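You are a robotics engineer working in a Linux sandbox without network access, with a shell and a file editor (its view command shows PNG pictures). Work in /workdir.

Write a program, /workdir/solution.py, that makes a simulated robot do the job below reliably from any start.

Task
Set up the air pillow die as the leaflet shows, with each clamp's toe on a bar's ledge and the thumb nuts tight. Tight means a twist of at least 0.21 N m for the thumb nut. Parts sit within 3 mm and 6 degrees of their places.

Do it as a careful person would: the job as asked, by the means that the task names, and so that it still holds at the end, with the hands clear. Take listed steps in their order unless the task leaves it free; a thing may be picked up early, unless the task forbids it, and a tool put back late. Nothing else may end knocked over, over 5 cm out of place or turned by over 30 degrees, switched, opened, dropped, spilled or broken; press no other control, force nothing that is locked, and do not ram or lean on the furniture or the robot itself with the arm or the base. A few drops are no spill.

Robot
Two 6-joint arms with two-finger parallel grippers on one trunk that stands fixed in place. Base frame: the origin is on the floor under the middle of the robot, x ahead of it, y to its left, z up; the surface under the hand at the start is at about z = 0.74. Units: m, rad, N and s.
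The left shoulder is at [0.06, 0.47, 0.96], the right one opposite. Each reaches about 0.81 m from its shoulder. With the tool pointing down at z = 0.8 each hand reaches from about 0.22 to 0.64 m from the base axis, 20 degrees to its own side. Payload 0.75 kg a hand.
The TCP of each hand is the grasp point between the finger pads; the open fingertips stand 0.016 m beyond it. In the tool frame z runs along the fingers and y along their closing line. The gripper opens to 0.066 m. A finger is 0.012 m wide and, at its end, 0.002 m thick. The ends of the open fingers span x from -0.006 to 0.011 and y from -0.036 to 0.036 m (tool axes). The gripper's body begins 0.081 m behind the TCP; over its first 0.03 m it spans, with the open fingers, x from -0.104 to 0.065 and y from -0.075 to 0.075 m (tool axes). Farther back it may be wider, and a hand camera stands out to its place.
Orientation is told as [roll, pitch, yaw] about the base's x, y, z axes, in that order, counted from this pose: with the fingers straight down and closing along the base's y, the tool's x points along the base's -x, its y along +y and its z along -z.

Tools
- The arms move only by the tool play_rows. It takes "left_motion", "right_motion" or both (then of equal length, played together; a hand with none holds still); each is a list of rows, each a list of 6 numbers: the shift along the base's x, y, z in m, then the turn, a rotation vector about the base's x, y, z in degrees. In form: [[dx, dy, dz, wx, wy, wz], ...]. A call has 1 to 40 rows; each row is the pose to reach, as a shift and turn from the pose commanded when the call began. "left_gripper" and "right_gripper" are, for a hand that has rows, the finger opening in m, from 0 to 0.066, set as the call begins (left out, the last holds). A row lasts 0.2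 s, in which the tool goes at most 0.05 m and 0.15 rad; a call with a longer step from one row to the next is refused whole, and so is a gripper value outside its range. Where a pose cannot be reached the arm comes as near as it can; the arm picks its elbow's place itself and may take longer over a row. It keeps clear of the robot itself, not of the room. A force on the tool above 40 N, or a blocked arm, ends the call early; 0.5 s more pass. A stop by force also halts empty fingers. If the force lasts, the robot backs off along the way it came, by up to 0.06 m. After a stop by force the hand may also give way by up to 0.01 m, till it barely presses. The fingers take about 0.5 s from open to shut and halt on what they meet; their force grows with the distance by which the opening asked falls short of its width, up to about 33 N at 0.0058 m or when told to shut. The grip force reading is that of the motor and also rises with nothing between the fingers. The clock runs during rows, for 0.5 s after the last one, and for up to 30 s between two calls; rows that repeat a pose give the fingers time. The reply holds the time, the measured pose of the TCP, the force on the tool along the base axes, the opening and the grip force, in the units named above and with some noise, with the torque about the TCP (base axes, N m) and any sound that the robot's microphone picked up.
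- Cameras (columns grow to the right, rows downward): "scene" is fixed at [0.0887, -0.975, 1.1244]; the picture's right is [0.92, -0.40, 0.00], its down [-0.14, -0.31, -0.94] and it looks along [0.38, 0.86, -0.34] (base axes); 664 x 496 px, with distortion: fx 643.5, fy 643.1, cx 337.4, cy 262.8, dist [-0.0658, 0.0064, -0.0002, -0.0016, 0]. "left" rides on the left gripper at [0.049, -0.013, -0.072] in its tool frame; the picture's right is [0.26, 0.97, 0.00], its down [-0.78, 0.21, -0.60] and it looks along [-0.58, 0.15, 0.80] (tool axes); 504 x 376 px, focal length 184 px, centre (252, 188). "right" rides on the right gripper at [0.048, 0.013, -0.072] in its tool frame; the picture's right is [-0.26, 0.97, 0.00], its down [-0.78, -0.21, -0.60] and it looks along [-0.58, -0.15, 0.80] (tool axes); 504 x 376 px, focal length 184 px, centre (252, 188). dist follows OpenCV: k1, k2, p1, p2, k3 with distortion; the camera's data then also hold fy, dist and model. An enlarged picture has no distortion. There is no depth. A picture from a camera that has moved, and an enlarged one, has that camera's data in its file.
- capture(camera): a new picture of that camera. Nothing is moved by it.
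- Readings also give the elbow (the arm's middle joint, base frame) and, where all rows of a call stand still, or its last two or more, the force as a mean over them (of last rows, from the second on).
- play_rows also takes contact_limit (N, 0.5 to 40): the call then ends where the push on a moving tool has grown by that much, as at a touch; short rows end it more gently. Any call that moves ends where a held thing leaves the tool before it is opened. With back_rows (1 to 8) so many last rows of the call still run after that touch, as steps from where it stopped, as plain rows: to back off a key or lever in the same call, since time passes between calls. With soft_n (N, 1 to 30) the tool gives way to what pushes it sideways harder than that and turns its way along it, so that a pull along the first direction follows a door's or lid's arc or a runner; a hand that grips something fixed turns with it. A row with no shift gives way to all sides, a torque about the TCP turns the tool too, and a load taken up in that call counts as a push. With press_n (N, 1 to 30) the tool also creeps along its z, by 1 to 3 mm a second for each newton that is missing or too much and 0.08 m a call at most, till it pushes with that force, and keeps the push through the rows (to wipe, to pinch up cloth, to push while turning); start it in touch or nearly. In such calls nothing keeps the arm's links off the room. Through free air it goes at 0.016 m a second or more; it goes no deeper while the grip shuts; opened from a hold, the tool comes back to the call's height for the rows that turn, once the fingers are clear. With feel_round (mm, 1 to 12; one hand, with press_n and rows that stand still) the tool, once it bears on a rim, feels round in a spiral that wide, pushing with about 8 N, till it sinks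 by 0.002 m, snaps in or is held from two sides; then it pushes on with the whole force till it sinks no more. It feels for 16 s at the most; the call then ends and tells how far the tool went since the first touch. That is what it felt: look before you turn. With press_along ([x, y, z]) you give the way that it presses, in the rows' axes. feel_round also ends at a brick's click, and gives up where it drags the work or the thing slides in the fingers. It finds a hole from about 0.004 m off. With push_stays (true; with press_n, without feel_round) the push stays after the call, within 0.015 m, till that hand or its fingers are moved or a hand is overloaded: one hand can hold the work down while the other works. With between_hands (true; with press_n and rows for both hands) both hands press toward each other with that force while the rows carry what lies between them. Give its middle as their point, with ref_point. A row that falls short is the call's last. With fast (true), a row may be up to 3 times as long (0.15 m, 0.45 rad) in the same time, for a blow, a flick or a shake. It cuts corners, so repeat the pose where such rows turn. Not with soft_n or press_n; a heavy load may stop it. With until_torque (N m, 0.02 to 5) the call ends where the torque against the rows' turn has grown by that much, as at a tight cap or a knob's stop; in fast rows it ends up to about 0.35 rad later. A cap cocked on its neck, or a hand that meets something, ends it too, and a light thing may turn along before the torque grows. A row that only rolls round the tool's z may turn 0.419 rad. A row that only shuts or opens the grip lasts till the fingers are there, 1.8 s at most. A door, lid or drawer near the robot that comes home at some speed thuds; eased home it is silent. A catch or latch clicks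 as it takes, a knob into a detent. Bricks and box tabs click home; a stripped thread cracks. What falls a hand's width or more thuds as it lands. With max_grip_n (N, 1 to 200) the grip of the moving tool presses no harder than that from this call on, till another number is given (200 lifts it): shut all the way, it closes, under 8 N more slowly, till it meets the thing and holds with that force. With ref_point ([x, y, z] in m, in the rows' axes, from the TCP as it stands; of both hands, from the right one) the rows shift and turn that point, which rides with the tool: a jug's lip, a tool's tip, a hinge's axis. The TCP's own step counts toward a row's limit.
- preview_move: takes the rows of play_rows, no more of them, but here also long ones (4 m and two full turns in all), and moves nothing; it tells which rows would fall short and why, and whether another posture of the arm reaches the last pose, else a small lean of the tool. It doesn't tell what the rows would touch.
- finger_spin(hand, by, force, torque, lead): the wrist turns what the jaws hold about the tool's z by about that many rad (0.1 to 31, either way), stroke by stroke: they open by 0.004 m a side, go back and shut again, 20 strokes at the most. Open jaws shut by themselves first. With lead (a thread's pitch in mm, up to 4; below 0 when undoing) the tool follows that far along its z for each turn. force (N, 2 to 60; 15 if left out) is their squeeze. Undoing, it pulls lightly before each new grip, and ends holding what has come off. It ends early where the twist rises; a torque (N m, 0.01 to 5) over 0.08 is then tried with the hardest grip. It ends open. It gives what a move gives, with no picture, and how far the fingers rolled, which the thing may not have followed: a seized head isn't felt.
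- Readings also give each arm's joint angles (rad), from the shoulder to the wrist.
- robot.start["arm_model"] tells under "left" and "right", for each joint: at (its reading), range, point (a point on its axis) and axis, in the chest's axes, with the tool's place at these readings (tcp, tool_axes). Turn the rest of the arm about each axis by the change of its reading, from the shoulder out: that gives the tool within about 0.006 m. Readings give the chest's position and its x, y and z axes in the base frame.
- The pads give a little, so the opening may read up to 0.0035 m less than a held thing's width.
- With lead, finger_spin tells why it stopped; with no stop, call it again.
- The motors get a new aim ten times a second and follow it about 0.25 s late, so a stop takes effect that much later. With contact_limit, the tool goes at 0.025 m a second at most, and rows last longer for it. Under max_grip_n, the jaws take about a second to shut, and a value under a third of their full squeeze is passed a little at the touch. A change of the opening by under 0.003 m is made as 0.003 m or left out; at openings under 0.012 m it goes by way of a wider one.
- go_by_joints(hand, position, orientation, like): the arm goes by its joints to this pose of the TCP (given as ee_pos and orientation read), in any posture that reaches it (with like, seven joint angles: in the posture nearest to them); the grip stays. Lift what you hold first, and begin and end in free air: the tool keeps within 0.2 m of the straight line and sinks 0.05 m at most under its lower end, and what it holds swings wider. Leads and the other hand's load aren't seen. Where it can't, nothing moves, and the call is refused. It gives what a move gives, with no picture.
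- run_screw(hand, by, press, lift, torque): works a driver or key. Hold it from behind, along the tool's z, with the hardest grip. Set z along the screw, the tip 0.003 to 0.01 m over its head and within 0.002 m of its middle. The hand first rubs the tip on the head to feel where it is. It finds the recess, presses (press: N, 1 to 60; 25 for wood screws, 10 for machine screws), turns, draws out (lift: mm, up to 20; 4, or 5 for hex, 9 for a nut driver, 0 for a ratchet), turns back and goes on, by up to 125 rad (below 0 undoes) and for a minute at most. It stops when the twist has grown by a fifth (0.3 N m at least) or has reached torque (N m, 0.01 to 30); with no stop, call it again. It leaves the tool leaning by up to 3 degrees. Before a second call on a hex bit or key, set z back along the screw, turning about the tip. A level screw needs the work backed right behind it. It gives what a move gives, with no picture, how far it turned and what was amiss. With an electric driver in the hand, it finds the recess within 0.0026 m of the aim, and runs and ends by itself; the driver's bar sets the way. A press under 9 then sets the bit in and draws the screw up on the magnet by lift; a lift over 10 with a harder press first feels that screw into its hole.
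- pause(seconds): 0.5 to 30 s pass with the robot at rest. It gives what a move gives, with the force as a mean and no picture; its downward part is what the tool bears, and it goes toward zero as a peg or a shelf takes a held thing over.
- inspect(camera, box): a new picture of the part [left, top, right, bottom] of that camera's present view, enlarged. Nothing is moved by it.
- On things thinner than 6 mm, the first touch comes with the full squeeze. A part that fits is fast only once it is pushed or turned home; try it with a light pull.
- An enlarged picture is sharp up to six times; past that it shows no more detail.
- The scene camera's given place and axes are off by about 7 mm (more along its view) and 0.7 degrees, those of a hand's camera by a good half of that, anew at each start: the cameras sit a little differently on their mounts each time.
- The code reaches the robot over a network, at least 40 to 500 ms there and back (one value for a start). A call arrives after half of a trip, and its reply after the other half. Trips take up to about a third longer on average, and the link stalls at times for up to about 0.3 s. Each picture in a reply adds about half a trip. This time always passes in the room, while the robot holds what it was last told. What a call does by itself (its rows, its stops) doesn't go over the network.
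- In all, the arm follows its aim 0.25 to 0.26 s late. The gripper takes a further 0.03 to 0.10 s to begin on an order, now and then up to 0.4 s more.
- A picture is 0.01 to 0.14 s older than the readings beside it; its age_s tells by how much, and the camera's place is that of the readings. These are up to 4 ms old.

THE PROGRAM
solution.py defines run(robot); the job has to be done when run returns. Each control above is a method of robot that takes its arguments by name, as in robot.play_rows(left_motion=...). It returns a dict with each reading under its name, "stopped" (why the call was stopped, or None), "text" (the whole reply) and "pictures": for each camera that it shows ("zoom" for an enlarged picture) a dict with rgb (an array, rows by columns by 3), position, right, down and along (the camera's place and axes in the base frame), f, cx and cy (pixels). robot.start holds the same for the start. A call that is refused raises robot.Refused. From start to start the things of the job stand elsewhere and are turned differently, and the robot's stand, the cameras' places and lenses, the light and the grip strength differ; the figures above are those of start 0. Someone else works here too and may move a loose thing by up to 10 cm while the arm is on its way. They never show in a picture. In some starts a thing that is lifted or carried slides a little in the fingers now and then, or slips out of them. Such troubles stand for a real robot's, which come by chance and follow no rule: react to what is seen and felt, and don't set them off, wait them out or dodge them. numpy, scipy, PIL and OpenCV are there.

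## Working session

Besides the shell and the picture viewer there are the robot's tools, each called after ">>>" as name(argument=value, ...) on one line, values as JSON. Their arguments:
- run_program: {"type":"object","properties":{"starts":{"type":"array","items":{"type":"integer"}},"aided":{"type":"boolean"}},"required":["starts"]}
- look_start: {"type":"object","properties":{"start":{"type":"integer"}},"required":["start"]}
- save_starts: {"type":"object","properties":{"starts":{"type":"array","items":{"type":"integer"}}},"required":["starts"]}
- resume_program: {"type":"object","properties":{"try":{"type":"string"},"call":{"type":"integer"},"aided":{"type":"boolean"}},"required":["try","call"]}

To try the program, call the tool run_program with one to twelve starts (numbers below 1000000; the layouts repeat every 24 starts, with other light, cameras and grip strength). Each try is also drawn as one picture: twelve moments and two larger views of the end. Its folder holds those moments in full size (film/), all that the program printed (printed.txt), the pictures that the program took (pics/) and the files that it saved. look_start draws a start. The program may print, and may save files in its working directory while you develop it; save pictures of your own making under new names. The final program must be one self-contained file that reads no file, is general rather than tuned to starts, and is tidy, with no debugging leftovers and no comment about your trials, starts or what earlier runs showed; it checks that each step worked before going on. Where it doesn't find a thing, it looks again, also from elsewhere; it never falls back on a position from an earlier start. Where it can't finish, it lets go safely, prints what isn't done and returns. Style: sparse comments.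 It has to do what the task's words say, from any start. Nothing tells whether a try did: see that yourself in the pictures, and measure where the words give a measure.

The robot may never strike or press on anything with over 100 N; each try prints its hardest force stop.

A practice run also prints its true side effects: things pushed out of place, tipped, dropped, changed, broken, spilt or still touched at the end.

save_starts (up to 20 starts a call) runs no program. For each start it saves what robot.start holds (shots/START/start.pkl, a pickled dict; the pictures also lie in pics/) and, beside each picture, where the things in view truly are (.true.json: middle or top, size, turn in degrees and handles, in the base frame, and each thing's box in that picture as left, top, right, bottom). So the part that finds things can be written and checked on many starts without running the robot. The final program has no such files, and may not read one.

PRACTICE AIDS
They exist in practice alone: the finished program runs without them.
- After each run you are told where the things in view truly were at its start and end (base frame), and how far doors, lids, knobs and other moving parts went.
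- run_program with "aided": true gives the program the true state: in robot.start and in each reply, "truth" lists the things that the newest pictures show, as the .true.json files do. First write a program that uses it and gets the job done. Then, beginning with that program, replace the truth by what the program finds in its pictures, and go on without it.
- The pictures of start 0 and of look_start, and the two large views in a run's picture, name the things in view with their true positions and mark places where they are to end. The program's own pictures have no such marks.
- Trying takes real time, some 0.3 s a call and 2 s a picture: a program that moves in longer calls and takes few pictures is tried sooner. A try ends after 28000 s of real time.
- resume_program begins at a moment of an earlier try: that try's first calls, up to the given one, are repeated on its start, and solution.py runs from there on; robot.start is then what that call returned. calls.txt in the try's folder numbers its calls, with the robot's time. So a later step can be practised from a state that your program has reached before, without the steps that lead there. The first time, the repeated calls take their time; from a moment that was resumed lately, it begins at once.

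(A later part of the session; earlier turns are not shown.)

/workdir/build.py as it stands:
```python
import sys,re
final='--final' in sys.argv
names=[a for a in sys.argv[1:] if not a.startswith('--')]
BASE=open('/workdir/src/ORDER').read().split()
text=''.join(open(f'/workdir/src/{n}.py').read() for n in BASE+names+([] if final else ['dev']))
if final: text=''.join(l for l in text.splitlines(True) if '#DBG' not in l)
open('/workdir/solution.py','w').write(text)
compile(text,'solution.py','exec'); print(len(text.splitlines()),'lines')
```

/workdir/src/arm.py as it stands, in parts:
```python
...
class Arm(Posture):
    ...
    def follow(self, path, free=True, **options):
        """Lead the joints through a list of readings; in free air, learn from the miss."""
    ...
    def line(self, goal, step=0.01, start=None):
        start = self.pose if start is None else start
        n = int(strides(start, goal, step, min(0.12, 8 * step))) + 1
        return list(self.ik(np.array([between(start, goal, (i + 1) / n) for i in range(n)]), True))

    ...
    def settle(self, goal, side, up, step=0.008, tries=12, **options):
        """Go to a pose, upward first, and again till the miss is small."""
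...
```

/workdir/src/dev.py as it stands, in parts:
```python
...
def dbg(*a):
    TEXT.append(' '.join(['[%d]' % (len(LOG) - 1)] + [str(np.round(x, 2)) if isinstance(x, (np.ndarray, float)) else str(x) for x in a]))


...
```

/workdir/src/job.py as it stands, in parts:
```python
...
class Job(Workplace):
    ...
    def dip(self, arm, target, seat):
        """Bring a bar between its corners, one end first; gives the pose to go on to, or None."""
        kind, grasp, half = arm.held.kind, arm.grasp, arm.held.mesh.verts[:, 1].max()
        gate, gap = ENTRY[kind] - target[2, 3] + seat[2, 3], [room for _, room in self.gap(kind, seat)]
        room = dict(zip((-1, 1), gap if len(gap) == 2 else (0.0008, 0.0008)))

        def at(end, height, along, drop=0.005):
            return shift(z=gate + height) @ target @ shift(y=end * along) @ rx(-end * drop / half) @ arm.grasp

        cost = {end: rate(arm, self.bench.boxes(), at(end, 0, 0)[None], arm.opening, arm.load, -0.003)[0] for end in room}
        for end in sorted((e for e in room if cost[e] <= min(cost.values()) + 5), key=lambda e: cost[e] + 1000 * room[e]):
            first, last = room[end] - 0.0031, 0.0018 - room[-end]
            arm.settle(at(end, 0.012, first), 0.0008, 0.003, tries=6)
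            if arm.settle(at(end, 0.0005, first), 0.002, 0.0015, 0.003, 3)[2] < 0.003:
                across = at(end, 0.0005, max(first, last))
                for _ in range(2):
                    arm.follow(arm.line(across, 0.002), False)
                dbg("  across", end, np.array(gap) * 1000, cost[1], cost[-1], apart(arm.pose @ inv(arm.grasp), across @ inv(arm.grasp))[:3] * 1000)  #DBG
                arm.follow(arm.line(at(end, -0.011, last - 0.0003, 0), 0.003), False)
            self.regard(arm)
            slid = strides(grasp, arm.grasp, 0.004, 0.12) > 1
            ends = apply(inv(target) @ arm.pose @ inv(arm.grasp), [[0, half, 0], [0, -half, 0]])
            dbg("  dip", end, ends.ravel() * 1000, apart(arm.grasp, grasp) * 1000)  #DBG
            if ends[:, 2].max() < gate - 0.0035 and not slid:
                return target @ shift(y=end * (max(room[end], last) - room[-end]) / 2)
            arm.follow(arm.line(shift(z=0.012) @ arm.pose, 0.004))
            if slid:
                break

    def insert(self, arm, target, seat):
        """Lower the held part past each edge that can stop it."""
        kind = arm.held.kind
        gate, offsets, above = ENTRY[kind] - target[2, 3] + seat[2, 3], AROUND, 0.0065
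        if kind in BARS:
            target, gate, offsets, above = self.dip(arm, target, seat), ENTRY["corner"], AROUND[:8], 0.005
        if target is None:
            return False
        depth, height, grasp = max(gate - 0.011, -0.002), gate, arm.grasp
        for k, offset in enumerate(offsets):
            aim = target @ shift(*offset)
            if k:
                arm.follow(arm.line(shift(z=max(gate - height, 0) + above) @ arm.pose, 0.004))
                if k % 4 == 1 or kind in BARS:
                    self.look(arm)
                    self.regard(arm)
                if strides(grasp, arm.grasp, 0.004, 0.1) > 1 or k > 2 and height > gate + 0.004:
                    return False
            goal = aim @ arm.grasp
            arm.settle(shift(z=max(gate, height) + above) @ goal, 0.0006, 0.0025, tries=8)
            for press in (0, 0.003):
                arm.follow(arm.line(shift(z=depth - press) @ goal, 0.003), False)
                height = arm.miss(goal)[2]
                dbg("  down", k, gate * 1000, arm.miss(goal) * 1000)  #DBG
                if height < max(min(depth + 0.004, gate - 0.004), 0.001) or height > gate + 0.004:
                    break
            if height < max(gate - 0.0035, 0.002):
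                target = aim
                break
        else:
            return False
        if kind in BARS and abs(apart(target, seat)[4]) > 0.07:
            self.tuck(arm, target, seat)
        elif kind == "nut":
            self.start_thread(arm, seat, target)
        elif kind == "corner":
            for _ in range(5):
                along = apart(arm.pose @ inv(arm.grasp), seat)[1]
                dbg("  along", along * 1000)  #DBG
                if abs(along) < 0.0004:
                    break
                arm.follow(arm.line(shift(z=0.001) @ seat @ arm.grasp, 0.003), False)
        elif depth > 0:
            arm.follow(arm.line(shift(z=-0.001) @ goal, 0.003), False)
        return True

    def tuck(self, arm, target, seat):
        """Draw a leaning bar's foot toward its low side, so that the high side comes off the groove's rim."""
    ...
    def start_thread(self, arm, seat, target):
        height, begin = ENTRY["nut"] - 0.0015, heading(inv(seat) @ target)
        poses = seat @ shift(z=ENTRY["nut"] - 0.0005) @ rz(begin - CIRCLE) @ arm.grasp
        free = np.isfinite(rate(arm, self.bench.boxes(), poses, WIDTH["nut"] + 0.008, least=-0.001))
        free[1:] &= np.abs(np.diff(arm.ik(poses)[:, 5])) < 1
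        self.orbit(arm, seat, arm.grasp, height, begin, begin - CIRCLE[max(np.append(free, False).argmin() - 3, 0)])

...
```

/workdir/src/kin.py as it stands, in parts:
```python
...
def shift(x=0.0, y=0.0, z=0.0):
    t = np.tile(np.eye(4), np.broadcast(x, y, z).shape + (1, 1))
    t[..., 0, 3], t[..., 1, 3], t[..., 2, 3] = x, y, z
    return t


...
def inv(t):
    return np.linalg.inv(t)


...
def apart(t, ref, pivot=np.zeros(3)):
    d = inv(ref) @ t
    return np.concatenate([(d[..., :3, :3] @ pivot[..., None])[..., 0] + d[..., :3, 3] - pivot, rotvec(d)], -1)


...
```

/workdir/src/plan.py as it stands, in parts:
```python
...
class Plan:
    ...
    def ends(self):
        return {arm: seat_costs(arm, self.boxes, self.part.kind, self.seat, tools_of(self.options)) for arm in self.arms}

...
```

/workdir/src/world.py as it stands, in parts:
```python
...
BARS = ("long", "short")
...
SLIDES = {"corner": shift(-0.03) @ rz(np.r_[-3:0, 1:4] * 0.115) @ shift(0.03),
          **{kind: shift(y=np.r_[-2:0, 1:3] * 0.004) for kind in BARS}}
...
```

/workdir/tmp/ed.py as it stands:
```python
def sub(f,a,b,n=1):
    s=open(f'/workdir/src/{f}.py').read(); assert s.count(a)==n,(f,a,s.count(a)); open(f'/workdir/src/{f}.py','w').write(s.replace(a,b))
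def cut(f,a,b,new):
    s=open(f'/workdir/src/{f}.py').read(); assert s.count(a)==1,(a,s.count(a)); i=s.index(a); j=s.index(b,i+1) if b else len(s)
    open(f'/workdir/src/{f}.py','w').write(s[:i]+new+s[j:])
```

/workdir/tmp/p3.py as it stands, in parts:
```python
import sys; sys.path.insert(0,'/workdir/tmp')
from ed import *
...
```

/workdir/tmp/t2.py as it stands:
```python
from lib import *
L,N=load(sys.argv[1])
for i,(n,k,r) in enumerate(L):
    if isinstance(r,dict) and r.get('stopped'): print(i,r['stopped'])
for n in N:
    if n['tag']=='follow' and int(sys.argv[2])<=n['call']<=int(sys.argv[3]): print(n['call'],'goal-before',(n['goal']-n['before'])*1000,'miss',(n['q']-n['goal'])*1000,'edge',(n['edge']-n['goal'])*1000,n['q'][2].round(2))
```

```bash
cd /workdir; grep -E "^\[(19[7-9]|20[0-9])\] +settle" runs/031_start118/dbg.txt; cd tmp; python t2.py 031_start118 196 210;  python t2.py 031_start118 47 60;  grep -E "^\[(4[7-9]|5[0-9])\] +(settle|inhand)" ../runs/031_start118/dbg.txt
```

```text
[199]    settle 2 [ 0.68 -0.43  0.45 -0.83  0.81 -4.27]
[200]    settle 0 [-0.38  0.91 -1.1   0.78  5.48  1.16]
[208]    settle 3 [-0.07 -0.22  1.03 -5.88 -1.25 -1.36]
197 goal-before [ -40.58  -95.    250.41  201.35 -229.68 -186.76] miss [ 2.13 -1.57  7.94 -7.05 -7.74  1.86] edge [ -1.45 -50.58   4.85   3.28  -9.24   0.56] 1.0
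198 goal-before [-2.13  1.57 -7.94  7.05  7.74 -1.86] miss [ 1.39 -0.82 -4.67 -4.75  1.17  3.87] edge [ -1.98 -11.14 -13.21   5.04  -1.67   0.09] 0.99
199 goal-before [-1.39  0.82  4.67  4.75 -1.17 -3.87] miss [ 1.27  1.15 -4.11 -3.58  0.2   7.62] edge [ -1.98 -11.14   2.87   6.22  -7.3    0.09] 0.99
200 goal-before [ -1.35  16.84   9.36  10.6  -21.2  -19.83] miss [ 1.59  0.43  1.32 -5.18  1.36  3.17] edge [ -1.98 -11.17   3.95   7.09  -7.27  -1.81] 1.0
201 goal-before [ -6.02  -8.92  15.48   8.92  -7.09 -12.22] miss [ 1.95 -0.08 -4.29  0.38  2.64  2.6 ] edge [ -1.98 -50.12   3.64   8.39  -7.59  -2.61] 1.01
202 goal-before [-1.95  0.    4.29  0.   -2.64 -2.6 ] miss [ 1.37  0.55 -7.87 -1.09  5.25  4.62] edge [ -1.98 -30.68   3.64   3.55  -7.59  -2.61] 1.01
203 goal-before [  47.25  108.15 -217.72 -204.01  180.8   180.06] miss [ -1.21   4.43 -15.66  -2.94  10.65   2.07] edge [  3.07 -11.59 -12.08  -2.51  -1.76   5.59] 0.78
205 goal-before [  2.08  12.89  15.68   4.24 -27.79  -5.59] miss [  0.65  13.54 -18.21  -2.17  11.05   6.38] edge [  3.07 -11.61   3.57   7.15  -7.43  -2.61] 0.77
206 goal-before [ -0.65 -13.54  18.21   2.17 -11.05  -6.38] miss [ 0.84  2.84  3.64 -1.82 -1.08  2.39] edge [ -1.98 -51.49   5.57   7.69  -9.43  -4.2 ] 0.8
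207 goal-before [-0.84 -2.84 -3.64  1.82  1.08 -2.39] miss [-0.97  4.89  1.46  4.84 -8.31 -2.05] edge [ -1.98 -52.21 -12.03   7.69  -1.75  -4.8 ] 0.79
208 goal-before [ 0.97 -4.74 -1.46 -4.84  8.31  1.58] miss [ 0.74 -6.83 10.08 -2.67 -9.04  1.21] edge [  3.07 -52.21 -12.4   -2.53  -1.75   5.59] 0.8
209 goal-before [ -0.66  27.79  -7.36   5.66 -14.05  -7.33] miss [  0.69   2.6  -13.01   2.84   7.77  -0.4 ] edge [ -1.98 -13.63 -12.32   7.68  -9.15  -4.8 ] 0.78
47 goal-before [  1.67  54.78  20.04   0.   -77.7    5.64] miss [  0.24 -24.31  -2.56  -5.07 -14.15   1.06] edge [ 3.61 -8.11 -0.74 -3.33 -7.67  8.01] 0.9
48 goal-before [ 0.   24.31  2.28  4.96 14.15 -0.69] miss [  1.37 -21.04  -2.29  -4.26  -1.32   2.5 ] edge [ 1.32 -6.11 -0.1   0.54 -5.77 -2.41] 0.9
49 goal-before [-1.19 21.04  2.57  4.26  1.32 -2.87] miss [  0.8  -22.81   6.     0.37 -14.25  -2.35] edge [-0.97 -4.11 -0.1   1.61 -5.54 -2.41] 0.9
50 goal-before [-0.8  22.81 -6.    0.   14.25  2.35] miss [  1.67 -15.54 -13.01  -1.01   6.71   4.48] edge [ -0.97  -2.11 -11.28  -2.84  -5.54   7.74] 0.89
51 goal-before [-1.67 15.54 13.01  0.64 -6.71 -4.48] miss [ 5.49  6.96 -3.87 -3.94  3.94  1.66] edge [-0.97 -0.11 -0.1   1.52 -6.44 -2.41] 0.89
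52 goal-before [-5.49 -6.96  3.87  3.94 -3.94 -1.66] miss [ 4.11  2.36  1.83  0.71 -5.18 -0.24] edge [ -0.97 -51.81   0.87   1.52  -6.93  -2.83] 0.9
53 goal-before [-4.11 -2.36 -1.83 -0.71  5.18  0.  ] miss [ 2.99  2.05 -6.05  2.86  4.93 -3.74] edge [ -1.99 -52.4   -9.28  -7.2   -6.29   2.46] 0.89
54 goal-before [-2.99 -2.05  6.05 -2.86 -4.93  3.98] miss [ 3.35  2.28 -3.67  1.48 -1.58  0.16] edge [ -2.74 -52.4    0.41  -7.2   -6.9    7.74] 0.89
55 goal-before [ -3.46  23.35   2.99  -1.42 -23.77   0.  ] miss [  3.5  -15.77   7.36   3.39  -4.18  -0.79] edge [-2.74 -1.87  1.39 -7.19 -6.71  2.44] 0.91
56 goal-before [-3.52 21.29 -7.47 -3.82 -0.54  1.07] miss [  1.67 -10.7   -4.64   9.22  -4.98  -4.22] edge [-2.74 -1.88 -9.16 -7.19 -6.71  7.7 ] 0.89
57 goal-before [  0.   -14.28   0.     0.    14.29   0.  ] miss [ 0.26 -2.84  6.3   3.19 -9.46 -0.68] edge [  0.44 -52.51  -4.01  -2.87  -6.8    2.44] 0.9
60 goal-before [  0.   -61.08 -15.75   0.    76.84   0.  ] miss [ 0.01  0.27  3.3   5.48  2.37 -5.52] edge [  0.44 -51.54  -9.57  -2.87  -5.83   2.44] 0.89
[54]    settle 7 [ 2.28  1.25  0.03 -0.83 -3.21  2.73]
[59]   inhand 0.56 0.68 207 [   0.33   -3.19    2.35 -115.33  -14.13  -30.46] [   0.08   -2.95    2.83 -122.84  -14.92  -39.53] 12.5
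```

```bash
cd /workdir; cat > tmp/p4.py <<'EOF'
import sys; sys.path.insert(0,'/workdir/tmp')
from ed import *
sub('job','''                arm.follow(arm.line(at(end, -0.011, last - 0.0003, 0), 0.003), False)
''','''                for height, drop in ((-0.0015, 0.0035), (-0.005, 0.002), (-0.01, 0)):
                    arm.follow(arm.line(at(end, height, last - 0.0003, drop), 0.002), False)
                    dbg("   lower", apart(arm.pose @ inv(arm.grasp), at(end, height, last - 0.0003, drop) @ inv(arm.grasp))[:3] * 1000)  #DBG
''')
sub('job','''        if target is None:
            return False
''','''        if target is None:
            return False
        if kind == "corner" and any(p.kind in BARS and p.seat is not None for p in self.bench.parts):
            # Held farther out, a corner passes the bars' ends.
            for height in (0.04, 0.022):
                arm.settle(shift(z=height) @ target @ shift(0.003) @ arm.grasp, 0.001, 0.003, tries=3)
''')
sub('job','''            if height < max(gate - 0.0035, 0.002):
                target = aim
                break
''','''            if height < max(gate - 0.0035, 0.002):
                break
''')
sub('job','self.tuck(arm, target, seat)','self.tuck(arm, aim, seat)')
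sub('job','self.start_thread(arm, seat, target)','self.start_thread(arm, seat, aim)')
cut('job','        elif kind == "corner":\n            for _ in range(5)','        elif depth > 0:','''        elif kind in SLIDES:
            for _ in range(5):
                along = apart(arm.pose @ inv(arm.grasp), target)[1]
                dbg("  along", along * 1000)  #DBG
                if abs(along) < (0.0007 if kind in BARS else 0.0004):
                    break
                arm.follow(arm.line(shift(z=0.001) @ target @ arm.grasp, 0.003), False)
''')
EOF
python tmp/p4.py; python build.py job; sed -n '/def insert/,/def tuck/p' src/job.py; rm -rf old/src_run032; cp -r src old/src_run032
```

```text
2304 lines
    def insert(self, arm, target, seat):
        """Lower the held part past each edge that can stop it."""
        kind = arm.held.kind
        gate, offsets, above = ENTRY[kind] - target[2, 3] + seat[2, 3], AROUND, 0.0065
        if kind in BARS:
            target, gate, offsets, above = self.dip(arm, target, seat), ENTRY["corner"], AROUND[:8], 0.005
        if target is None:
            return False
        if kind == "corner" and any(p.kind in BARS and p.seat is not None for p in self.bench.parts):
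            # Held farther out, a corner passes the bars' ends.
            for height in (0.04, 0.022):
                arm.settle(shift(z=height) @ target @ shift(0.003) @ arm.grasp, 0.001, 0.003, tries=3)
        depth, height, grasp = max(gate - 0.011, -0.002), gate, arm.grasp
        for k, offset in enumerate(offsets):
            aim = target @ shift(*offset)
            if k:
                arm.follow(arm.line(shift(z=max(gate - height, 0) + above) @ arm.pose, 0.004))
                if k % 4 == 1 or kind in BARS:
                    self.look(arm)
                    self.regard(arm)
                if strides(grasp, arm.grasp, 0.004, 0.1) > 1 or k > 2 and height > gate + 0.004:
                    return False
            goal = aim @ arm.grasp
            arm.settle(shift(z=max(gate, height) + above) @ goal, 0.0006, 0.0025, tries=8)
            for press in (0, 0.003):
                arm.follow(arm.line(shift(z=depth - press) @ goal, 0.003), False)
                height = arm.miss(goal)[2]
                dbg("  down", k, gate * 1000, arm.miss(goal) * 1000)  #DBG
                if height < max(min(depth + 0.004, gate - 0.004), 0.001) or height > gate + 0.004:
                    break
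            if height < max(gate - 0.0035, 0.002):
                break
        else:
            return False
        if kind in BARS and abs(apart(target, seat)[4]) > 0.07:
            self.tuck(arm, aim, seat)
        elif kind == "nut":
            self.start_thread(arm, seat, aim)
        elif kind in SLIDES:
            for _ in range(5):
                along = apart(arm.pose @ inv(arm.grasp), target)[1]
                dbg("  along", along * 1000)  #DBG
                if abs(along) < (0.0007 if kind in BARS else 0.0004):
                    break
                arm.follow(arm.line(shift(z=0.001) @ target @ arm.grasp, 0.003), False)
        elif depth > 0:
            arm.follow(arm.line(shift(z=-0.001) @ goal, 0.003), False)
        return True

    def tuck(self, arm, target, seat):
```

>>> run_program(starts=[129,137,146,133,140,123,124,125,126,127,130,142])

```text
start 129: the program ran to its end; ended at 568 s after 312 calls; force stops 1, the hardest at 54 N; side effects: none; picture: runs/032_start129/film.png
truly, at the start (base frame, m): corner electrode middle [0.596, 0.466, 0.756], turned -177.0 degrees; corner electrode middle [0.734, 0.515, 0.756], turned 47.0 degrees; corner electrode middle [0.789, 0.366, 0.756], turned -14.0 degrees; corner electrode middle [0.625, 0.356, 0.756], turned 38.0 degrees; long bar electrode middle [0.716, 0.214, 0.756], turned -30.0 degrees; toe clamp middle [0.56, -0.408, 0.745], turned -32.0 degrees; short bar electrode middle [0.403, 0.427, 0.756], turned 170.0 degrees; toe clamp middle [0.475, -0.179, 0.745], turned -176.0 degrees; long bar electrode middle [0.5, 0.318, 0.756], turned 81.0 degrees; toe clamp middle [0.558, -0.132, 0.745], turned -17.0 degrees; short bar electrode middle [0.428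, 0.34, 0.756], turned 172.0 degrees; toe clamp middle [0.486, -0.269, 0.745], turned -111.0 degrees; valve ring electrode middle [0.746, -0.314, 0.753], turned 143.0 degrees; spot electrode middle [0.383, -0.392, 0.753], turned 132.0 degrees; spot electrode middle [0.421, -0.137, 0.753], turned 168.0 degrees; thumb nut middle [0.385, -0.275, 0.747], turned 27.0 degrees
truly, at the end (base frame, m): corner electrode middle [0.621, -0.031, 0.766], turned -91.0 degrees; corner electrode middle [0.827, 0.488, 0.756], turned 46.0 degrees; corner electrode middle [0.519, 0.131, 0.766], turned 90.0 degrees; corner electrode middle [0.621, 0.131, 0.766], turned 0.0 degrees; long bar electrode middle [0.716, 0.214, 0.756], turned -30.0 degrees; toe clamp middle [0.56, -0.408, 0.745], turned -32.0 degrees; short bar electrode middle [0.403, 0.427, 0.756], turned 170.0 degrees; toe clamp middle [0.475, -0.179, 0.745], turned -176.0 degrees; long bar electrode middle [0.5, 0.318, 0.756], turned 81.0 degrees; toe clamp middle [0.558, -0.132, 0.745], turned -17.0 degrees; short bar electrode middle [0.428, 0.34, 0.756], turned 172.0 degrees; toe clamp middle [0.486, -0.269, 0.745], turned -111.0 degrees; valve ring electrode middle [0.569, 0.09, 0.769], turned -87.0 degrees; spot electrode middle [0.57, 0.0, 0.769], turned -101.0 degrees; spot electrode middle [0.57, 0.038, 0.769], turned -143.0 degrees; thumb nut middle [0.385, -0.275, 0.747], turned 27.0 degrees
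Not done: corner electrodes, long bars, short bars, toe clamps, thumb nuts.
calls 313 real 525 cpu 42

start 137: the program ran to its end; ended at 2682 s after 1765 calls; force stops 0; side effects: none; picture: runs/032_start137/film.png
truly, at the start (base frame, m): corner electrode middle [0.594, 0.331, 0.756], turned -65.0 degrees; corner electrode middle [0.553, 0.414, 0.756], turned 111.0 degrees; corner electrode middle [0.685, 0.26, 0.756], turned 166.0 degrees; corner electrode middle [0.737, 0.341, 0.756], turned 94.0 degrees; long bar electrode middle [0.44, 0.262, 0.756], turned -45.0 degrees; toe clamp middle [0.395, -0.055, 0.745], turned -18.0 degrees; short bar electrode middle [0.42, 0.138, 0.756], turned 31.0 degrees; toe clamp middle [0.547, -0.438, 0.745], turned -40.0 degrees; long bar electrode middle [0.575, 0.209, 0.756], turned -10.0 degrees; toe clamp middle [0.469, -0.339, 0.745], turned -101.0 degrees; short bar electrode middle [0.501, 0.145, 0.756], turned -59.0 degrees; toe clamp middle [0.615, -0.509, 0.745], turned 86.0 degrees; valve ring electrode middle [0.4, -0.436, 0.753], turned 115.0 degrees; spot electrode middle [0.568, -0.254, 0.753], turned -66.0 degrees; spot electrode middle [0.402, -0.225, 0.753], turned 137.0 degrees; thumb nut middle [0.742, -0.461, 0.747], turned 145.0 degrees
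truly, at the end (base frame, m): corner electrode middle [0.621, -0.131, 0.766], turned -89.0 degrees; corner electrode middle [0.621, 0.032, 0.766], turned 2.0 degrees; corner electrode middle [0.518, 0.03, 0.766], turned 92.0 degrees; corner electrode middle [0.518, -0.131, 0.766], turned 180.0 degrees; long bar electrode middle [0.632, -0.049, 0.766], turned -90.0 degrees; toe clamp middle [0.57, 0.072, 0.761], turned 0.0 degrees; short bar electrode middle [0.569, 0.043, 0.766], turned 0.0 degrees; toe clamp middle [0.662, -0.049, 0.761], turned -92.0 degrees; long bar electrode middle [0.506, -0.051, 0.766], turned 90.0 degrees; toe clamp middle [0.57, -0.172, 0.761], turned -180.0 degrees; short bar electrode middle [0.57, -0.142, 0.766], turned 180.0 degrees; toe clamp middle [0.477, -0.051, 0.761], turned 90.0 degrees; valve ring electrode middle [0.57, -0.01, 0.769], turned 55.0 degrees; spot electrode middle [0.57, -0.062, 0.769], turned -77.0 degrees; spot electrode middle [0.57, -0.1, 0.769], turned 83.0 degrees; thumb nut middle [0.742, -0.461, 0.747], turned 145.0 degrees
Not done: thumb nuts.
calls 1766 real 2404 cpu 141

start 146: the program ran to its end; ended at 2693 s after 1713 calls; force stops 0; side effects: none; picture: runs/032_start146/film.png
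truly, at the start (base frame, m): corner electrode middle [0.351, 0.131, 0.756], turned 166.0 degrees; corner electrode middle [0.671, 0.248, 0.756], turned -144.0 degrees; corner electrode middle [0.606, 0.326, 0.756], turned 35.0 degrees; corner electrode middle [0.684, 0.369, 0.756], turned -63.0 degrees; long bar electrode middle [0.452, 0.412, 0.756], turned -91.0 degrees; toe clamp middle [0.337, -0.046, 0.745], turned 79.0 degrees; short bar electrode middle [0.545, 0.283, 0.756], turned 85.0 degrees; toe clamp middle [0.689, -0.298, 0.745], turned 90.0 degrees; long bar electrode middle [0.395, 0.213, 0.756], turned -163.0 degrees; toe clamp middle [0.415, -0.341, 0.745], turned -79.0 degrees; short bar electrode middle [0.345, 0.026, 0.756], turned -115.0 degrees; toe clamp middle [0.552, -0.455, 0.745], turned 78.0 degrees; valve ring electrode middle [0.383, -0.21, 0.753], turned -32.0 degrees; spot electrode middle [0.371, -0.129, 0.753], turned -179.0 degrees; spot electrode middle [0.576, -0.222, 0.753], turned -125.0 degrees; thumb nut middle [0.676, -0.393, 0.747], turned -101.0 degrees
truly, at the end (base frame, m): corner electrode middle [0.572, -0.081, 0.766], turned -89.0 degrees; corner electrode middle [0.468, 0.08, 0.766], turned 93.0 degrees; corner electrode middle [0.571, 0.081, 0.766], turned 0.0 degrees; corner electrode middle [0.469, -0.081, 0.766], turned 180.0 degrees; long bar electrode middle [0.583, 0.0, 0.766], turned -90.0 degrees; toe clamp middle [0.611, 0.0, 0.761], turned -92.0 degrees; short bar electrode middle [0.519, -0.094, 0.766], turned 180.0 degrees; toe clamp middle [0.52, -0.122, 0.761], turned 180.0 degrees; long bar electrode middle [0.457, -0.001, 0.766], turned 91.0 degrees; toe clamp middle [0.52, 0.122, 0.761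], turned 1.0 degrees; short bar electrode middle [0.519, 0.093, 0.766], turned 0.0 degrees; toe clamp middle [0.428, 0.0, 0.761], turned 90.0 degrees; valve ring electrode middle [0.52, 0.04, 0.769], turned -105.0 degrees; spot electrode middle [0.52, -0.05, 0.769], turned 133.0 degrees; spot electrode middle [0.52, -0.012, 0.769], turned -125.0 degrees; thumb nut middle [0.52, 0.132, 0.773], turned 17.0 degrees
The die is set up and its nuts are tight.
calls 1714 real 2404 cpu 143

start 133: the program ran to its end; ended at 3715 s after 2669 calls; force stops 0; side effects: none; picture: runs/032_start133/film.png
truly, at the start (base frame, m): corner electrode middle [0.644, 0.427, 0.756], turned 53.0 degrees; corner electrode middle [0.689, 0.213, 0.756], turned 116.0 degrees; corner electrode middle [0.461, 0.45, 0.756], turned -146.0 degrees; corner electrode middle [0.662, 0.349, 0.756], turned -139.0 degrees; long bar electrode middle [0.382, 0.337, 0.756], turned 111.0 degrees; toe clamp middle [0.344, -0.178, 0.745], turned 21.0 degrees; short bar electrode middle [0.576, 0.35, 0.756], turned -143.0 degrees; toe clamp middle [0.5, -0.381, 0.745], turned -23.0 degrees; long bar electrode middle [0.484, 0.269, 0.756], turned -89.0 degrees; toe clamp middle [0.398, -0.364, 0.745], turned 85.0 degrees; short bar electrode middle [0.363, 0.182, 0.756], turned -105.0 degrees; toe clamp middle [0.674, -0.226, 0.745], turned 134.0 degrees; valve ring electrode middle [0.489, -0.223, 0.753], turned -180.0 degrees; spot electrode middle [0.352, -0.119, 0.753], turned 104.0 degrees; spot electrode middle [0.713, -0.34, 0.753], turned 5.0 degrees; thumb nut middle [0.664, -0.314, 0.747], turned -63.0 degrees
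truly, at the end (base frame, m): corner electrode middle [0.572, 0.08, 0.766], turned -2.0 degrees; corner electrode middle [0.468, -0.081, 0.766], turned 179.0 degrees; corner electrode middle [0.571, -0.082, 0.766], turned -91.0 degrees; corner electrode middle [0.468, 0.081, 0.766], turned 92.0 degrees; long bar electrode middle [0.457, 0.0, 0.766], turned 90.0 degrees; toe clamp middle [0.613, 0.001, 0.761], turned -92.0 degrees; short bar electrode middle [0.52, -0.093, 0.766], turned -180.0 degrees; toe clamp middle [0.52, 0.122, 0.761], turned 0.0 degrees; long bar electrode middle [0.582, -0.002, 0.766], turned -90.0 degrees; toe clamp middle [0.428, 0.0, 0.761], turned 90.0 degrees; short bar electrode middle [0.52, 0.093, 0.766], turned 0.0 degrees; toe clamp middle [0.519, -0.122, 0.761], turned -180.0 degrees; valve ring electrode middle [0.52, 0.04, 0.769], turned -102.0 degrees; spot electrode middle [0.52, -0.012, 0.769], turned 154.0 degrees; spot electrode middle [0.52, -0.05, 0.769], turned 18.0 degrees; thumb nut middle [0.52, -0.132, 0.773], turned -128.0 degrees
The die is set up and its nuts are tight.
calls 2670 real 3451 cpu 244

start 140: the program ran to its end; ended at 2846 s after 1780 calls; force stops 2, the hardest at 40 N; side effects: none; picture: runs/032_start140/film.png
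truly, at the start (base frame, m): corner electrode middle [0.594, 0.243, 0.756], turned -81.0 degrees; corner electrode middle [0.443, 0.173, 0.756], turned -162.0 degrees; corner electrode middle [0.416, 0.422, 0.756], turned -109.0 degrees; corner electrode middle [0.619, 0.443, 0.756], turned -171.0 degrees; long bar electrode middle [0.445, 0.294, 0.756], turned -114.0 degrees; toe clamp middle [0.658, -0.276, 0.745], turned -44.0 degrees; short bar electrode middle [0.681, 0.164, 0.756], turned 67.0 degrees; toe clamp middle [0.561, -0.264, 0.745], turned -166.0 degrees; long bar electrode middle [0.377, 0.269, 0.756], turned 92.0 degrees; toe clamp middle [0.646, -0.205, 0.745], turned -153.0 degrees; short bar electrode middle [0.553, 0.312, 0.756], turned 57.0 degrees; toe clamp middle [0.551, -0.471, 0.745], turned -82.0 degrees; valve ring electrode middle [0.501, -0.216, 0.753], turned 153.0 degrees; spot electrode middle [0.34, -0.209, 0.753], turned 92.0 degrees; spot electrode middle [0.353, -0.076, 0.753], turned -169.0 degrees; thumb nut middle [0.6, -0.352, 0.747], turned 54.0 degrees
truly, at the end (base frame, m): corner electrode middle [0.468, -0.08, 0.766], turned 178.0 degrees; corner electrode middle [0.571, -0.082, 0.766], turned -91.0 degrees; corner electrode middle [0.571, 0.081, 0.766], turned 0.0 degrees; corner electrode middle [0.468, 0.081, 0.766], turned 91.0 degrees; long bar electrode middle [0.583, 0.0, 0.766], turned -90.0 degrees; toe clamp middle [0.611, 0.001, 0.761], turned -93.0 degrees; short bar electrode middle [0.519, -0.093, 0.766], turned 180.0 degrees; toe clamp middle [0.429, 0.0, 0.761], turned 90.0 degrees; long bar electrode middle [0.457, 0.001, 0.766], turned 90.0 degrees; toe clamp middle [0.519, -0.122, 0.761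], turned 180.0 degrees; short bar electrode middle [0.52, 0.092, 0.766], turned 0.0 degrees; toe clamp middle [0.52, 0.121, 0.761], turned 0.0 degrees; valve ring electrode middle [0.52, 0.039, 0.769], turned -136.0 degrees; spot electrode middle [0.52, -0.05, 0.769], turned 153.0 degrees; spot electrode middle [0.52, -0.012, 0.769], turned -138.0 degrees; thumb nut middle [0.52, 0.132, 0.773], turned 173.0 degrees
The die is set up and its nuts are tight.
calls 1781 real 2527 cpu 139

start 123: the program ran to its end; ended at 2600 s after 1475 calls; force stops 0; side effects: none; picture: runs/032_start123/film.png
truly, at the start (base frame, m): corner electrode middle [0.697, 0.234, 0.756], turned -84.0 degrees; corner electrode middle [0.668, 0.148, 0.756], turned 137.0 degrees; corner electrode middle [0.587, 0.199, 0.756], turned 75.0 degrees; corner electrode middle [0.578, 0.377, 0.756], turned 73.0 degrees; long bar electrode middle [0.36, 0.182, 0.756], turned -37.0 degrees; toe clamp middle [0.433, -0.231, 0.745], turned -118.0 degrees; short bar electrode middle [0.412, 0.386, 0.756], turned -164.0 degrees; toe clamp middle [0.337, -0.181, 0.745], turned 172.0 degrees; long bar electrode middle [0.469, 0.184, 0.756], turned -106.0 degrees; toe clamp middle [0.741, -0.325, 0.745], turned 134.0 degrees; short bar electrode middle [0.626, 0.268, 0.756], turned -151.0 degrees; toe clamp middle [0.501, -0.255, 0.745], turned -6.0 degrees; valve ring electrode middle [0.513, -0.329, 0.753], turned -81.0 degrees; spot electrode middle [0.335, -0.341, 0.753], turned -72.0 degrees; spot electrode middle [0.577, -0.247, 0.753], turned -133.0 degrees; thumb nut middle [0.468, -0.445, 0.747], turned -67.0 degrees
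truly, at the end (base frame, m): corner electrode middle [0.468, -0.13, 0.766], turned 177.0 degrees; corner electrode middle [0.468, 0.031, 0.766], turned 90.0 degrees; corner electrode middle [0.571, -0.131, 0.766], turned -90.0 degrees; corner electrode middle [0.572, 0.031, 0.766], turned -1.0 degrees; long bar electrode middle [0.458, -0.049, 0.766], turned 90.0 degrees; toe clamp middle [0.428, -0.051, 0.761], turned 90.0 degrees; short bar electrode middle [0.521, 0.043, 0.766], turned 0.0 degrees; toe clamp middle [0.52, 0.072, 0.761], turned 0.0 degrees; long bar electrode middle [0.583, -0.05, 0.766], turned -90.0 degrees; toe clamp middle [0.52, -0.172, 0.761], turned 180.0 degrees; short bar electrode middle [0.52, -0.143, 0.766], turned -180.0 degrees; toe clamp middle [0.612, -0.05, 0.761], turned -90.0 degrees; valve ring electrode middle [0.52, -0.01, 0.769], turned -4.0 degrees; spot electrode middle [0.52, -0.101, 0.769], turned 19.0 degrees; spot electrode middle [0.52, -0.062, 0.769], turned -116.0 degrees; thumb nut middle [0.52, 0.082, 0.773], turned -54.0 degrees
The die is set up and its nuts are tight.
calls 1476 real 2374 cpu 183

start 124: the program ran to its end; ended at 1964 s after 1171 calls; force stops 0; side effects: none; picture: runs/032_start124/film.png
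truly, at the start (base frame, m): corner electrode middle [0.454, 0.237, 0.756], turned -90.0 degrees; corner electrode middle [0.61, 0.018, 0.756], turned -4.0 degrees; corner electrode middle [0.673, 0.158, 0.756], turned 118.0 degrees; corner electrode middle [0.392, 0.253, 0.756], turned 98.0 degrees; long bar electrode middle [0.254, 0.096, 0.756], turned -82.0 degrees; toe clamp middle [0.479, -0.312, 0.745], turned -110.0 degrees; short bar electrode middle [0.34, 0.158, 0.756], turned -63.0 degrees; toe clamp middle [0.423, -0.537, 0.745], turned -20.0 degrees; long bar electrode middle [0.536, 0.174, 0.756], turned -92.0 degrees; toe clamp middle [0.288, -0.312, 0.745], turned -111.0 degrees; short bar electrode middle [0.407, 0.137, 0.756], turned -139.0 degrees; toe clamp middle [0.266, -0.47, 0.745], turned 118.0 degrees; valve ring electrode middle [0.597, -0.209, 0.753], turned -21.0 degrees; spot electrode middle [0.25, -0.075, 0.753], turned 106.0 degrees; spot electrode middle [0.42, -0.435, 0.753], turned -53.0 degrees; thumb nut middle [0.551, -0.287, 0.747], turned -77.0 degrees
truly, at the end (base frame, m): corner electrode middle [0.472, -0.181, 0.766], turned -88.0 degrees; corner electrode middle [0.368, -0.019, 0.766], turned 91.0 degrees; corner electrode middle [0.368, -0.181, 0.766], turned 180.0 degrees; corner electrode middle [0.471, -0.019, 0.766], turned 0.0 degrees; long bar electrode middle [0.483, -0.1, 0.766], turned -90.0 degrees; toe clamp middle [0.512, -0.1, 0.761], turned -90.0 degrees; short bar electrode middle [0.42, -0.007, 0.766], turned 0.0 degrees; toe clamp middle [0.421, 0.022, 0.761], turned 0.0 degrees; long bar electrode middle [0.356, -0.1, 0.766], turned 90.0 degrees; toe clamp middle [0.42, -0.222, 0.761],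 turned -180.0 degrees; short bar electrode middle [0.421, -0.193, 0.766], turned 180.0 degrees; toe clamp middle [0.329, -0.1, 0.761], turned 90.0 degrees; valve ring electrode middle [0.42, -0.061, 0.769], turned 8.0 degrees; spot electrode middle [0.42, -0.15, 0.769], turned 166.0 degrees; spot electrode middle [0.42, -0.112, 0.769], turned -10.0 degrees; thumb nut middle [0.42, 0.032, 0.773], turned -145.0 degrees
The die is set up and its nuts are tight.
calls 1172 real 1879 cpu 168

start 125: the program ran to its end; ended at 3518 s after 1833 calls; force stops 1, the hardest at 55 N; side effects: none; picture: runs/032_start125/film.png
truly, at the start (base frame, m): corner electrode middle [0.52, 0.468, 0.756], turned 87.0 degrees; corner electrode middle [0.69, 0.098, 0.756], turned -96.0 degrees; corner electrode middle [0.617, 0.266, 0.756], turned -100.0 degrees; corner electrode middle [0.703, 0.2, 0.756], turned 108.0 degrees; long bar electrode middle [0.366, 0.238, 0.756], turned 94.0 degrees; toe clamp middle [0.74, -0.362, 0.745], turned -18.0 degrees; short bar electrode middle [0.588, 0.341, 0.756], turned -97.0 degrees; toe clamp middle [0.593, -0.334, 0.745], turned -14.0 degrees; long bar electrode middle [0.707, 0.378, 0.756], turned -96.0 degrees; toe clamp middle [0.372, 0.009, 0.745], turned 162.0 degrees; short bar electrode middle [0.349, 0.075, 0.756], turned -28.0 degrees; toe clamp middle [0.425, -0.157, 0.745], turned -157.0 degrees; valve ring electrode middle [0.368, -0.368, 0.753], turned 135.0 degrees; spot electrode middle [0.362, -0.14, 0.753], turned -9.0 degrees; spot electrode middle [0.368, -0.094, 0.753], turned -81.0 degrees; thumb nut middle [0.664, -0.135, 0.747], turned -118.0 degrees
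truly, at the end (base frame, m): corner electrode middle [0.57, 0.131, 0.766], turned 0.0 degrees; corner electrode middle [0.468, -0.031, 0.766], turned 179.0 degrees; corner electrode middle [0.571, -0.032, 0.766], turned -91.0 degrees; corner electrode middle [0.468, 0.13, 0.766], turned 92.0 degrees; long bar electrode middle [0.583, 0.05, 0.766], turned -90.0 degrees; toe clamp middle [0.52, -0.072, 0.761], turned 179.0 degrees; short bar electrode middle [0.519, -0.043, 0.766], turned 180.0 degrees; toe clamp middle [0.429, 0.05, 0.761], turned 90.0 degrees; long bar electrode middle [0.457, 0.049, 0.766], turned 90.0 degrees; toe clamp middle [0.52, 0.172, 0.761], turned -1.0 degrees; short bar electrode middle [0.519, 0.143, 0.766], turned 0.0 degrees; toe clamp middle [0.613, 0.05, 0.761], turned -90.0 degrees; valve ring electrode middle [0.52, 0.089, 0.769], turned -160.0 degrees; spot electrode middle [0.52, 0.0, 0.769], turned -63.0 degrees; spot electrode middle [0.52, 0.038, 0.769], turned -81.0 degrees; thumb nut middle [0.52, -0.082, 0.773], turned -170.0 degrees
The die is set up and its nuts are tight.
calls 1834 real 2991 cpu 177

start 126: the program ran to its end; ended at 4644 s after 2884 calls; force stops 6, the hardest at 49 N; side effects: none; picture: runs/032_start126/film.png
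truly, at the start (base frame, m): corner electrode middle [0.619, 0.373, 0.756], turned -113.0 degrees; corner electrode middle [0.726, 0.487, 0.756], turned 151.0 degrees; corner electrode middle [0.712, 0.392, 0.756], turned -46.0 degrees; corner electrode middle [0.451, 0.343, 0.756], turned 18.0 degrees; long bar electrode middle [0.408, 0.52, 0.756], turned -16.0 degrees; toe clamp middle [0.363, -0.29, 0.745], turned 85.0 degrees; short bar electrode middle [0.535, 0.51, 0.756], turned 54.0 degrees; toe clamp middle [0.457, -0.132, 0.745], turned 63.0 degrees; long bar electrode middle [0.377, 0.442, 0.756], turned 171.0 degrees; toe clamp middle [0.479, -0.287, 0.745], turned 34.0 degrees; short bar electrode middle [0.685, 0.287, 0.756], turned -27.0 degrees; toe clamp middle [0.537, -0.172, 0.745], turned 129.0 degrees; valve ring electrode middle [0.591, -0.279, 0.753], turned 29.0 degrees; spot electrode middle [0.421, -0.188, 0.753], turned 70.0 degrees; spot electrode middle [0.372, -0.065, 0.753], turned 143.0 degrees; thumb nut middle [0.34, -0.237, 0.747], turned 96.0 degrees
truly, at the end (base frame, m): corner electrode middle [0.571, 0.019, 0.766], turned -90.0 degrees; corner electrode middle [0.468, 0.019, 0.766], turned 178.0 degrees; corner electrode middle [0.468, 0.181, 0.766], turned 91.0 degrees; corner electrode middle [0.571, 0.181, 0.766], turned 0.0 degrees; long bar electrode middle [0.583, 0.1, 0.766], turned -90.0 degrees; toe clamp middle [0.612, 0.1, 0.761], turned -91.0 degrees; short bar electrode middle [0.52, 0.192, 0.766], turned 0.0 degrees; toe clamp middle [0.429, 0.099, 0.761], turned 89.0 degrees; long bar electrode middle [0.458, 0.1, 0.766], turned 90.0 degrees; toe clamp middle [0.521, 0.222, 0.761], turned 0.0 degrees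; short bar electrode middle [0.518, 0.007, 0.766], turned 180.0 degrees; toe clamp middle [0.52, -0.022, 0.761], turned 180.0 degrees; valve ring electrode middle [0.521, 0.139, 0.769], turned 89.0 degrees; spot electrode middle [0.52, 0.05, 0.769], turned 8.0 degrees; spot electrode middle [0.52, 0.088, 0.769], turned 141.0 degrees; thumb nut middle [0.622, 0.1, 0.773], turned 39.0 degrees
Not done: thumb nuts.
calls 2885 real 4016 cpu 459

start 127: the program ran to its end; ended at 2364 s after 1257 calls; force stops 1, the hardest at 52 N; side effects: none; picture: runs/032_start127/film.png
truly, at the start (base frame, m): corner electrode middle [0.626, 0.256, 0.756], turned 42.0 degrees; corner electrode middle [0.53, 0.42, 0.756], turned 57.0 degrees; corner electrode middle [0.302, 0.164, 0.756], turned -141.0 degrees; corner electrode middle [0.496, 0.296, 0.756], turned -68.0 degrees; long bar electrode middle [0.3, 0.285, 0.756], turned 80.0 degrees; toe clamp middle [0.555, -0.324, 0.745], turned 73.0 degrees; short bar electrode middle [0.581, 0.18, 0.756], turned 139.0 degrees; toe clamp middle [0.647, -0.391, 0.745], turned 66.0 degrees; long bar electrode middle [0.399, 0.257, 0.756], turned 71.0 degrees; toe clamp middle [0.699, -0.522, 0.745], turned 32.0 degrees; short bar electrode middle [0.645, 0.1, 0.756], turned 39.0 degrees; toe clamp middle [0.46, -0.315, 0.745], turned -122.0 degrees; valve ring electrode middle [0.347, -0.28, 0.753], turned 60.0 degrees; spot electrode middle [0.493, -0.255, 0.753], turned 104.0 degrees; spot electrode middle [0.754, -0.462, 0.753], turned 114.0 degrees; thumb nut middle [0.674, -0.236, 0.747], turned -174.0 degrees
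truly, at the end (base frame, m): corner electrode middle [0.521, 0.031, 0.766], turned 0.0 degrees; corner electrode middle [0.522, -0.131, 0.766], turned -89.0 degrees; corner electrode middle [0.418, 0.031, 0.766], turned 92.0 degrees; corner electrode middle [0.419, -0.132, 0.766], turned -180.0 degrees; long bar electrode middle [0.407, -0.05, 0.766], turned 90.0 degrees; toe clamp middle [0.469, 0.071, 0.761], turned 0.0 degrees; short bar electrode middle [0.469, 0.043, 0.766], turned 0.0 degrees; toe clamp middle [0.378, -0.05, 0.761], turned 90.0 degrees; long bar electrode middle [0.533, -0.05, 0.766], turned -90.0 degrees; toe clamp middle [0.471, -0.171, 0.761], turned -180.0 degrees; short bar electrode middle [0.471, -0.143, 0.766], turned 180.0 degrees; toe clamp middle [0.561, -0.05, 0.761], turned -90.0 degrees; valve ring electrode middle [0.47, -0.011, 0.769], turned 4.0 degrees; spot electrode middle [0.47, -0.062, 0.769], turned 122.0 degrees; spot electrode middle [0.47, -0.1, 0.769], turned -161.0 degrees; thumb nut middle [0.368, -0.05, 0.773], turned -165.0 degrees
The die is set up and its nuts are tight.
calls 1258 real 2148 cpu 150

start 130: the program ran to its end; ended at 2422 s after 1626 calls; force stops 0; side effects: none; picture: runs/032_start130/film.png
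truly, at the start (base frame, m): corner electrode middle [0.629, 0.349, 0.756], turned 92.0 degrees; corner electrode middle [0.628, 0.056, 0.756], turned -177.0 degrees; corner electrode middle [0.574, 0.437, 0.756], turned 94.0 degrees; corner electrode middle [0.704, 0.352, 0.756], turned -97.0 degrees; long bar electrode middle [0.431, 0.25, 0.756], turned -89.0 degrees; toe clamp middle [0.519, -0.265, 0.745], turned 113.0 degrees; short bar electrode middle [0.386, 0.439, 0.756], turned 93.0 degrees; toe clamp middle [0.513, -0.517, 0.745], turned -66.0 degrees; long bar electrode middle [0.508, 0.263, 0.756], turned 114.0 degrees; toe clamp middle [0.477, -0.185, 0.745], turned -10.0 degrees; short bar electrode middle [0.619, 0.207, 0.756], turned -168.0 degrees; toe clamp middle [0.302, -0.241, 0.745], turned 129.0 degrees; valve ring electrode middle [0.627, -0.257, 0.753], turned 152.0 degrees; spot electrode middle [0.316, 0.007, 0.753], turned -148.0 degrees; spot electrode middle [0.336, -0.294, 0.753], turned 167.0 degrees; thumb nut middle [0.482, -0.448, 0.747], turned -153.0 degrees
truly, at the end (base frame, m): corner electrode middle [0.521, -0.081, 0.766], turned -88.0 degrees; corner electrode middle [0.419, -0.081, 0.766], turned 180.0 degrees; corner electrode middle [0.522, 0.081, 0.766], turned -1.0 degrees; corner electrode middle [0.418, 0.081, 0.766], turned 91.0 degrees; long bar electrode middle [0.533, 0.0, 0.766], turned -90.0 degrees; toe clamp middle [0.379, 0.0, 0.761], turned 90.0 degrees; short bar electrode middle [0.471, 0.093, 0.766], turned 0.0 degrees; toe clamp middle [0.471, 0.121, 0.761], turned 0.0 degrees; long bar electrode middle [0.407, -0.001, 0.766], turned 90.0 degrees; toe clamp middle [0.561, 0.0, 0.761], turned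 -92.0 degrees; short bar electrode middle [0.471, -0.093, 0.766], turned 180.0 degrees; toe clamp middle [0.47, -0.121, 0.761], turned 180.0 degrees; valve ring electrode middle [0.47, 0.04, 0.769], turned -177.0 degrees; spot electrode middle [0.47, -0.012, 0.769], turned -157.0 degrees; spot electrode middle [0.47, -0.05, 0.769], turned 106.0 degrees; thumb nut middle [0.572, 0.0, 0.773], turned 55.0 degrees
The die is set up and its nuts are tight.
calls 1627 real 2287 cpu 185

start 142: the program ran to its end; ended at 5001 s after 2494 calls; force stops 4, the hardest at 47 N; side effects: none; picture: runs/032_start142/film.png
truly, at the start (base frame, m): corner electrode middle [0.606, 0.363, 0.756], turned -77.0 degrees; corner electrode middle [0.647, 0.204, 0.756], turned 14.0 degrees; corner electrode middle [0.504, 0.143, 0.756], turned -41.0 degrees; corner electrode middle [0.504, 0.325, 0.756], turned -41.0 degrees; long bar electrode middle [0.684, 0.357, 0.756], turned 88.0 degrees; toe clamp middle [0.345, -0.089, 0.745], turned -35.0 degrees; short bar electrode middle [0.5, 0.219, 0.756], turned -32.0 degrees; toe clamp middle [0.386, -0.428, 0.745], turned -43.0 degrees; long bar electrode middle [0.395, 0.278, 0.756], turned -12.0 degrees; toe clamp middle [0.34, -0.319, 0.745], turned -22.0 degrees; short bar electrode middle [0.502, 0.429, 0.756], turned -174.0 degrees; toe clamp middle [0.405, -0.277, 0.745], turned 173.0 degrees; valve ring electrode middle [0.47, -0.309, 0.753], turned -38.0 degrees; spot electrode middle [0.634, -0.436, 0.753], turned 145.0 degrees; spot electrode middle [0.459, -0.227, 0.753], turned 126.0 degrees; thumb nut middle [0.619, -0.247, 0.747], turned 21.0 degrees
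truly, at the end (base frame, m): corner electrode middle [0.468, 0.031, 0.766], turned 90.0 degrees; corner electrode middle [0.468, -0.13, 0.766], turned 177.0 degrees; corner electrode middle [0.572, 0.031, 0.766], turned 0.0 degrees; corner electrode middle [0.571, -0.131, 0.766], turned -90.0 degrees; long bar electrode middle [0.583, -0.049, 0.766], turned -90.0 degrees; toe clamp middle [0.52, 0.071, 0.761], turned 0.0 degrees; short bar electrode middle [0.52, 0.044, 0.766], turned 0.0 degrees; long bar electrode middle [0.457, -0.049, 0.766], turned 90.0 degrees; toe clamp middle [0.429, -0.049, 0.761], turned 90.0 degrees; short bar electrode middle [0.52, -0.143, 0.766], turned 180.0 degrees; toe clamp middle [0.612, -0.051, 0.761], turned -90.0 degrees; valve ring electrode middle [0.52, -0.01, 0.769], turned -67.0 degrees; spot electrode middle [0.52, -0.1, 0.769], turned -179.0 degrees; spot electrode middle [0.52, -0.062, 0.769], turned 96.0 degrees; thumb nut middle [0.52, 0.082, 0.777], turned 12.0 degrees; thumb nut middle [0.701, -0.374, 0.747], turned -94.0 degrees
e "solution.py", line 2105, in tighten
    self.orbit(arm, seat, tool, height + 0.003, end, begin, 0)
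    ~~~~~~~~~~^^^^^^^^^^^^^^^^^^^^^^^^^^^^^^^^^^^^^^^^^^^^^^^^
  File "solution.py", line 2067, in orbit
    arm.follow(list(arm.ik(seat @ shift(z=heights) @ rz(angles) @ tool)), lead == 0)
    ~~~~~~~~~~^^^^^^^^^^^^^^^^^^^^^^^^^^^^^^^^^^^^^^^^^^^^^^^^^^^^^^^^^^^^^^^^^^^^^^
  File "solution.py", line 659, in follow
    self.send(aims + [aims[-1], q - sag], **options)
    ~~~~~~~~~^^^^^^^^^^^^^^^^^^^^^^^^^^^^^^^^^^^^^^^
  File "solution.py", line 630, in send
    self.note(self.robot.play_rows(**{self.hand + "_motion": rows.tolist()}, **options))
              ~~~~~~~~~~~~~~~~~~~~^^^^^^^^^^^^^^^^^^^^^^^^^^^^^^^^^^^^^^^^^^^^^^^^^^^^^
  File "solution.py", line 2270, in call
    if r.get('time_s', 0) > CAP: raise TimeoutError
                                 ^^^^^^^^^^^^^^^^^^
TimeoutError

calls 2495 real 3907 cpu 305
```

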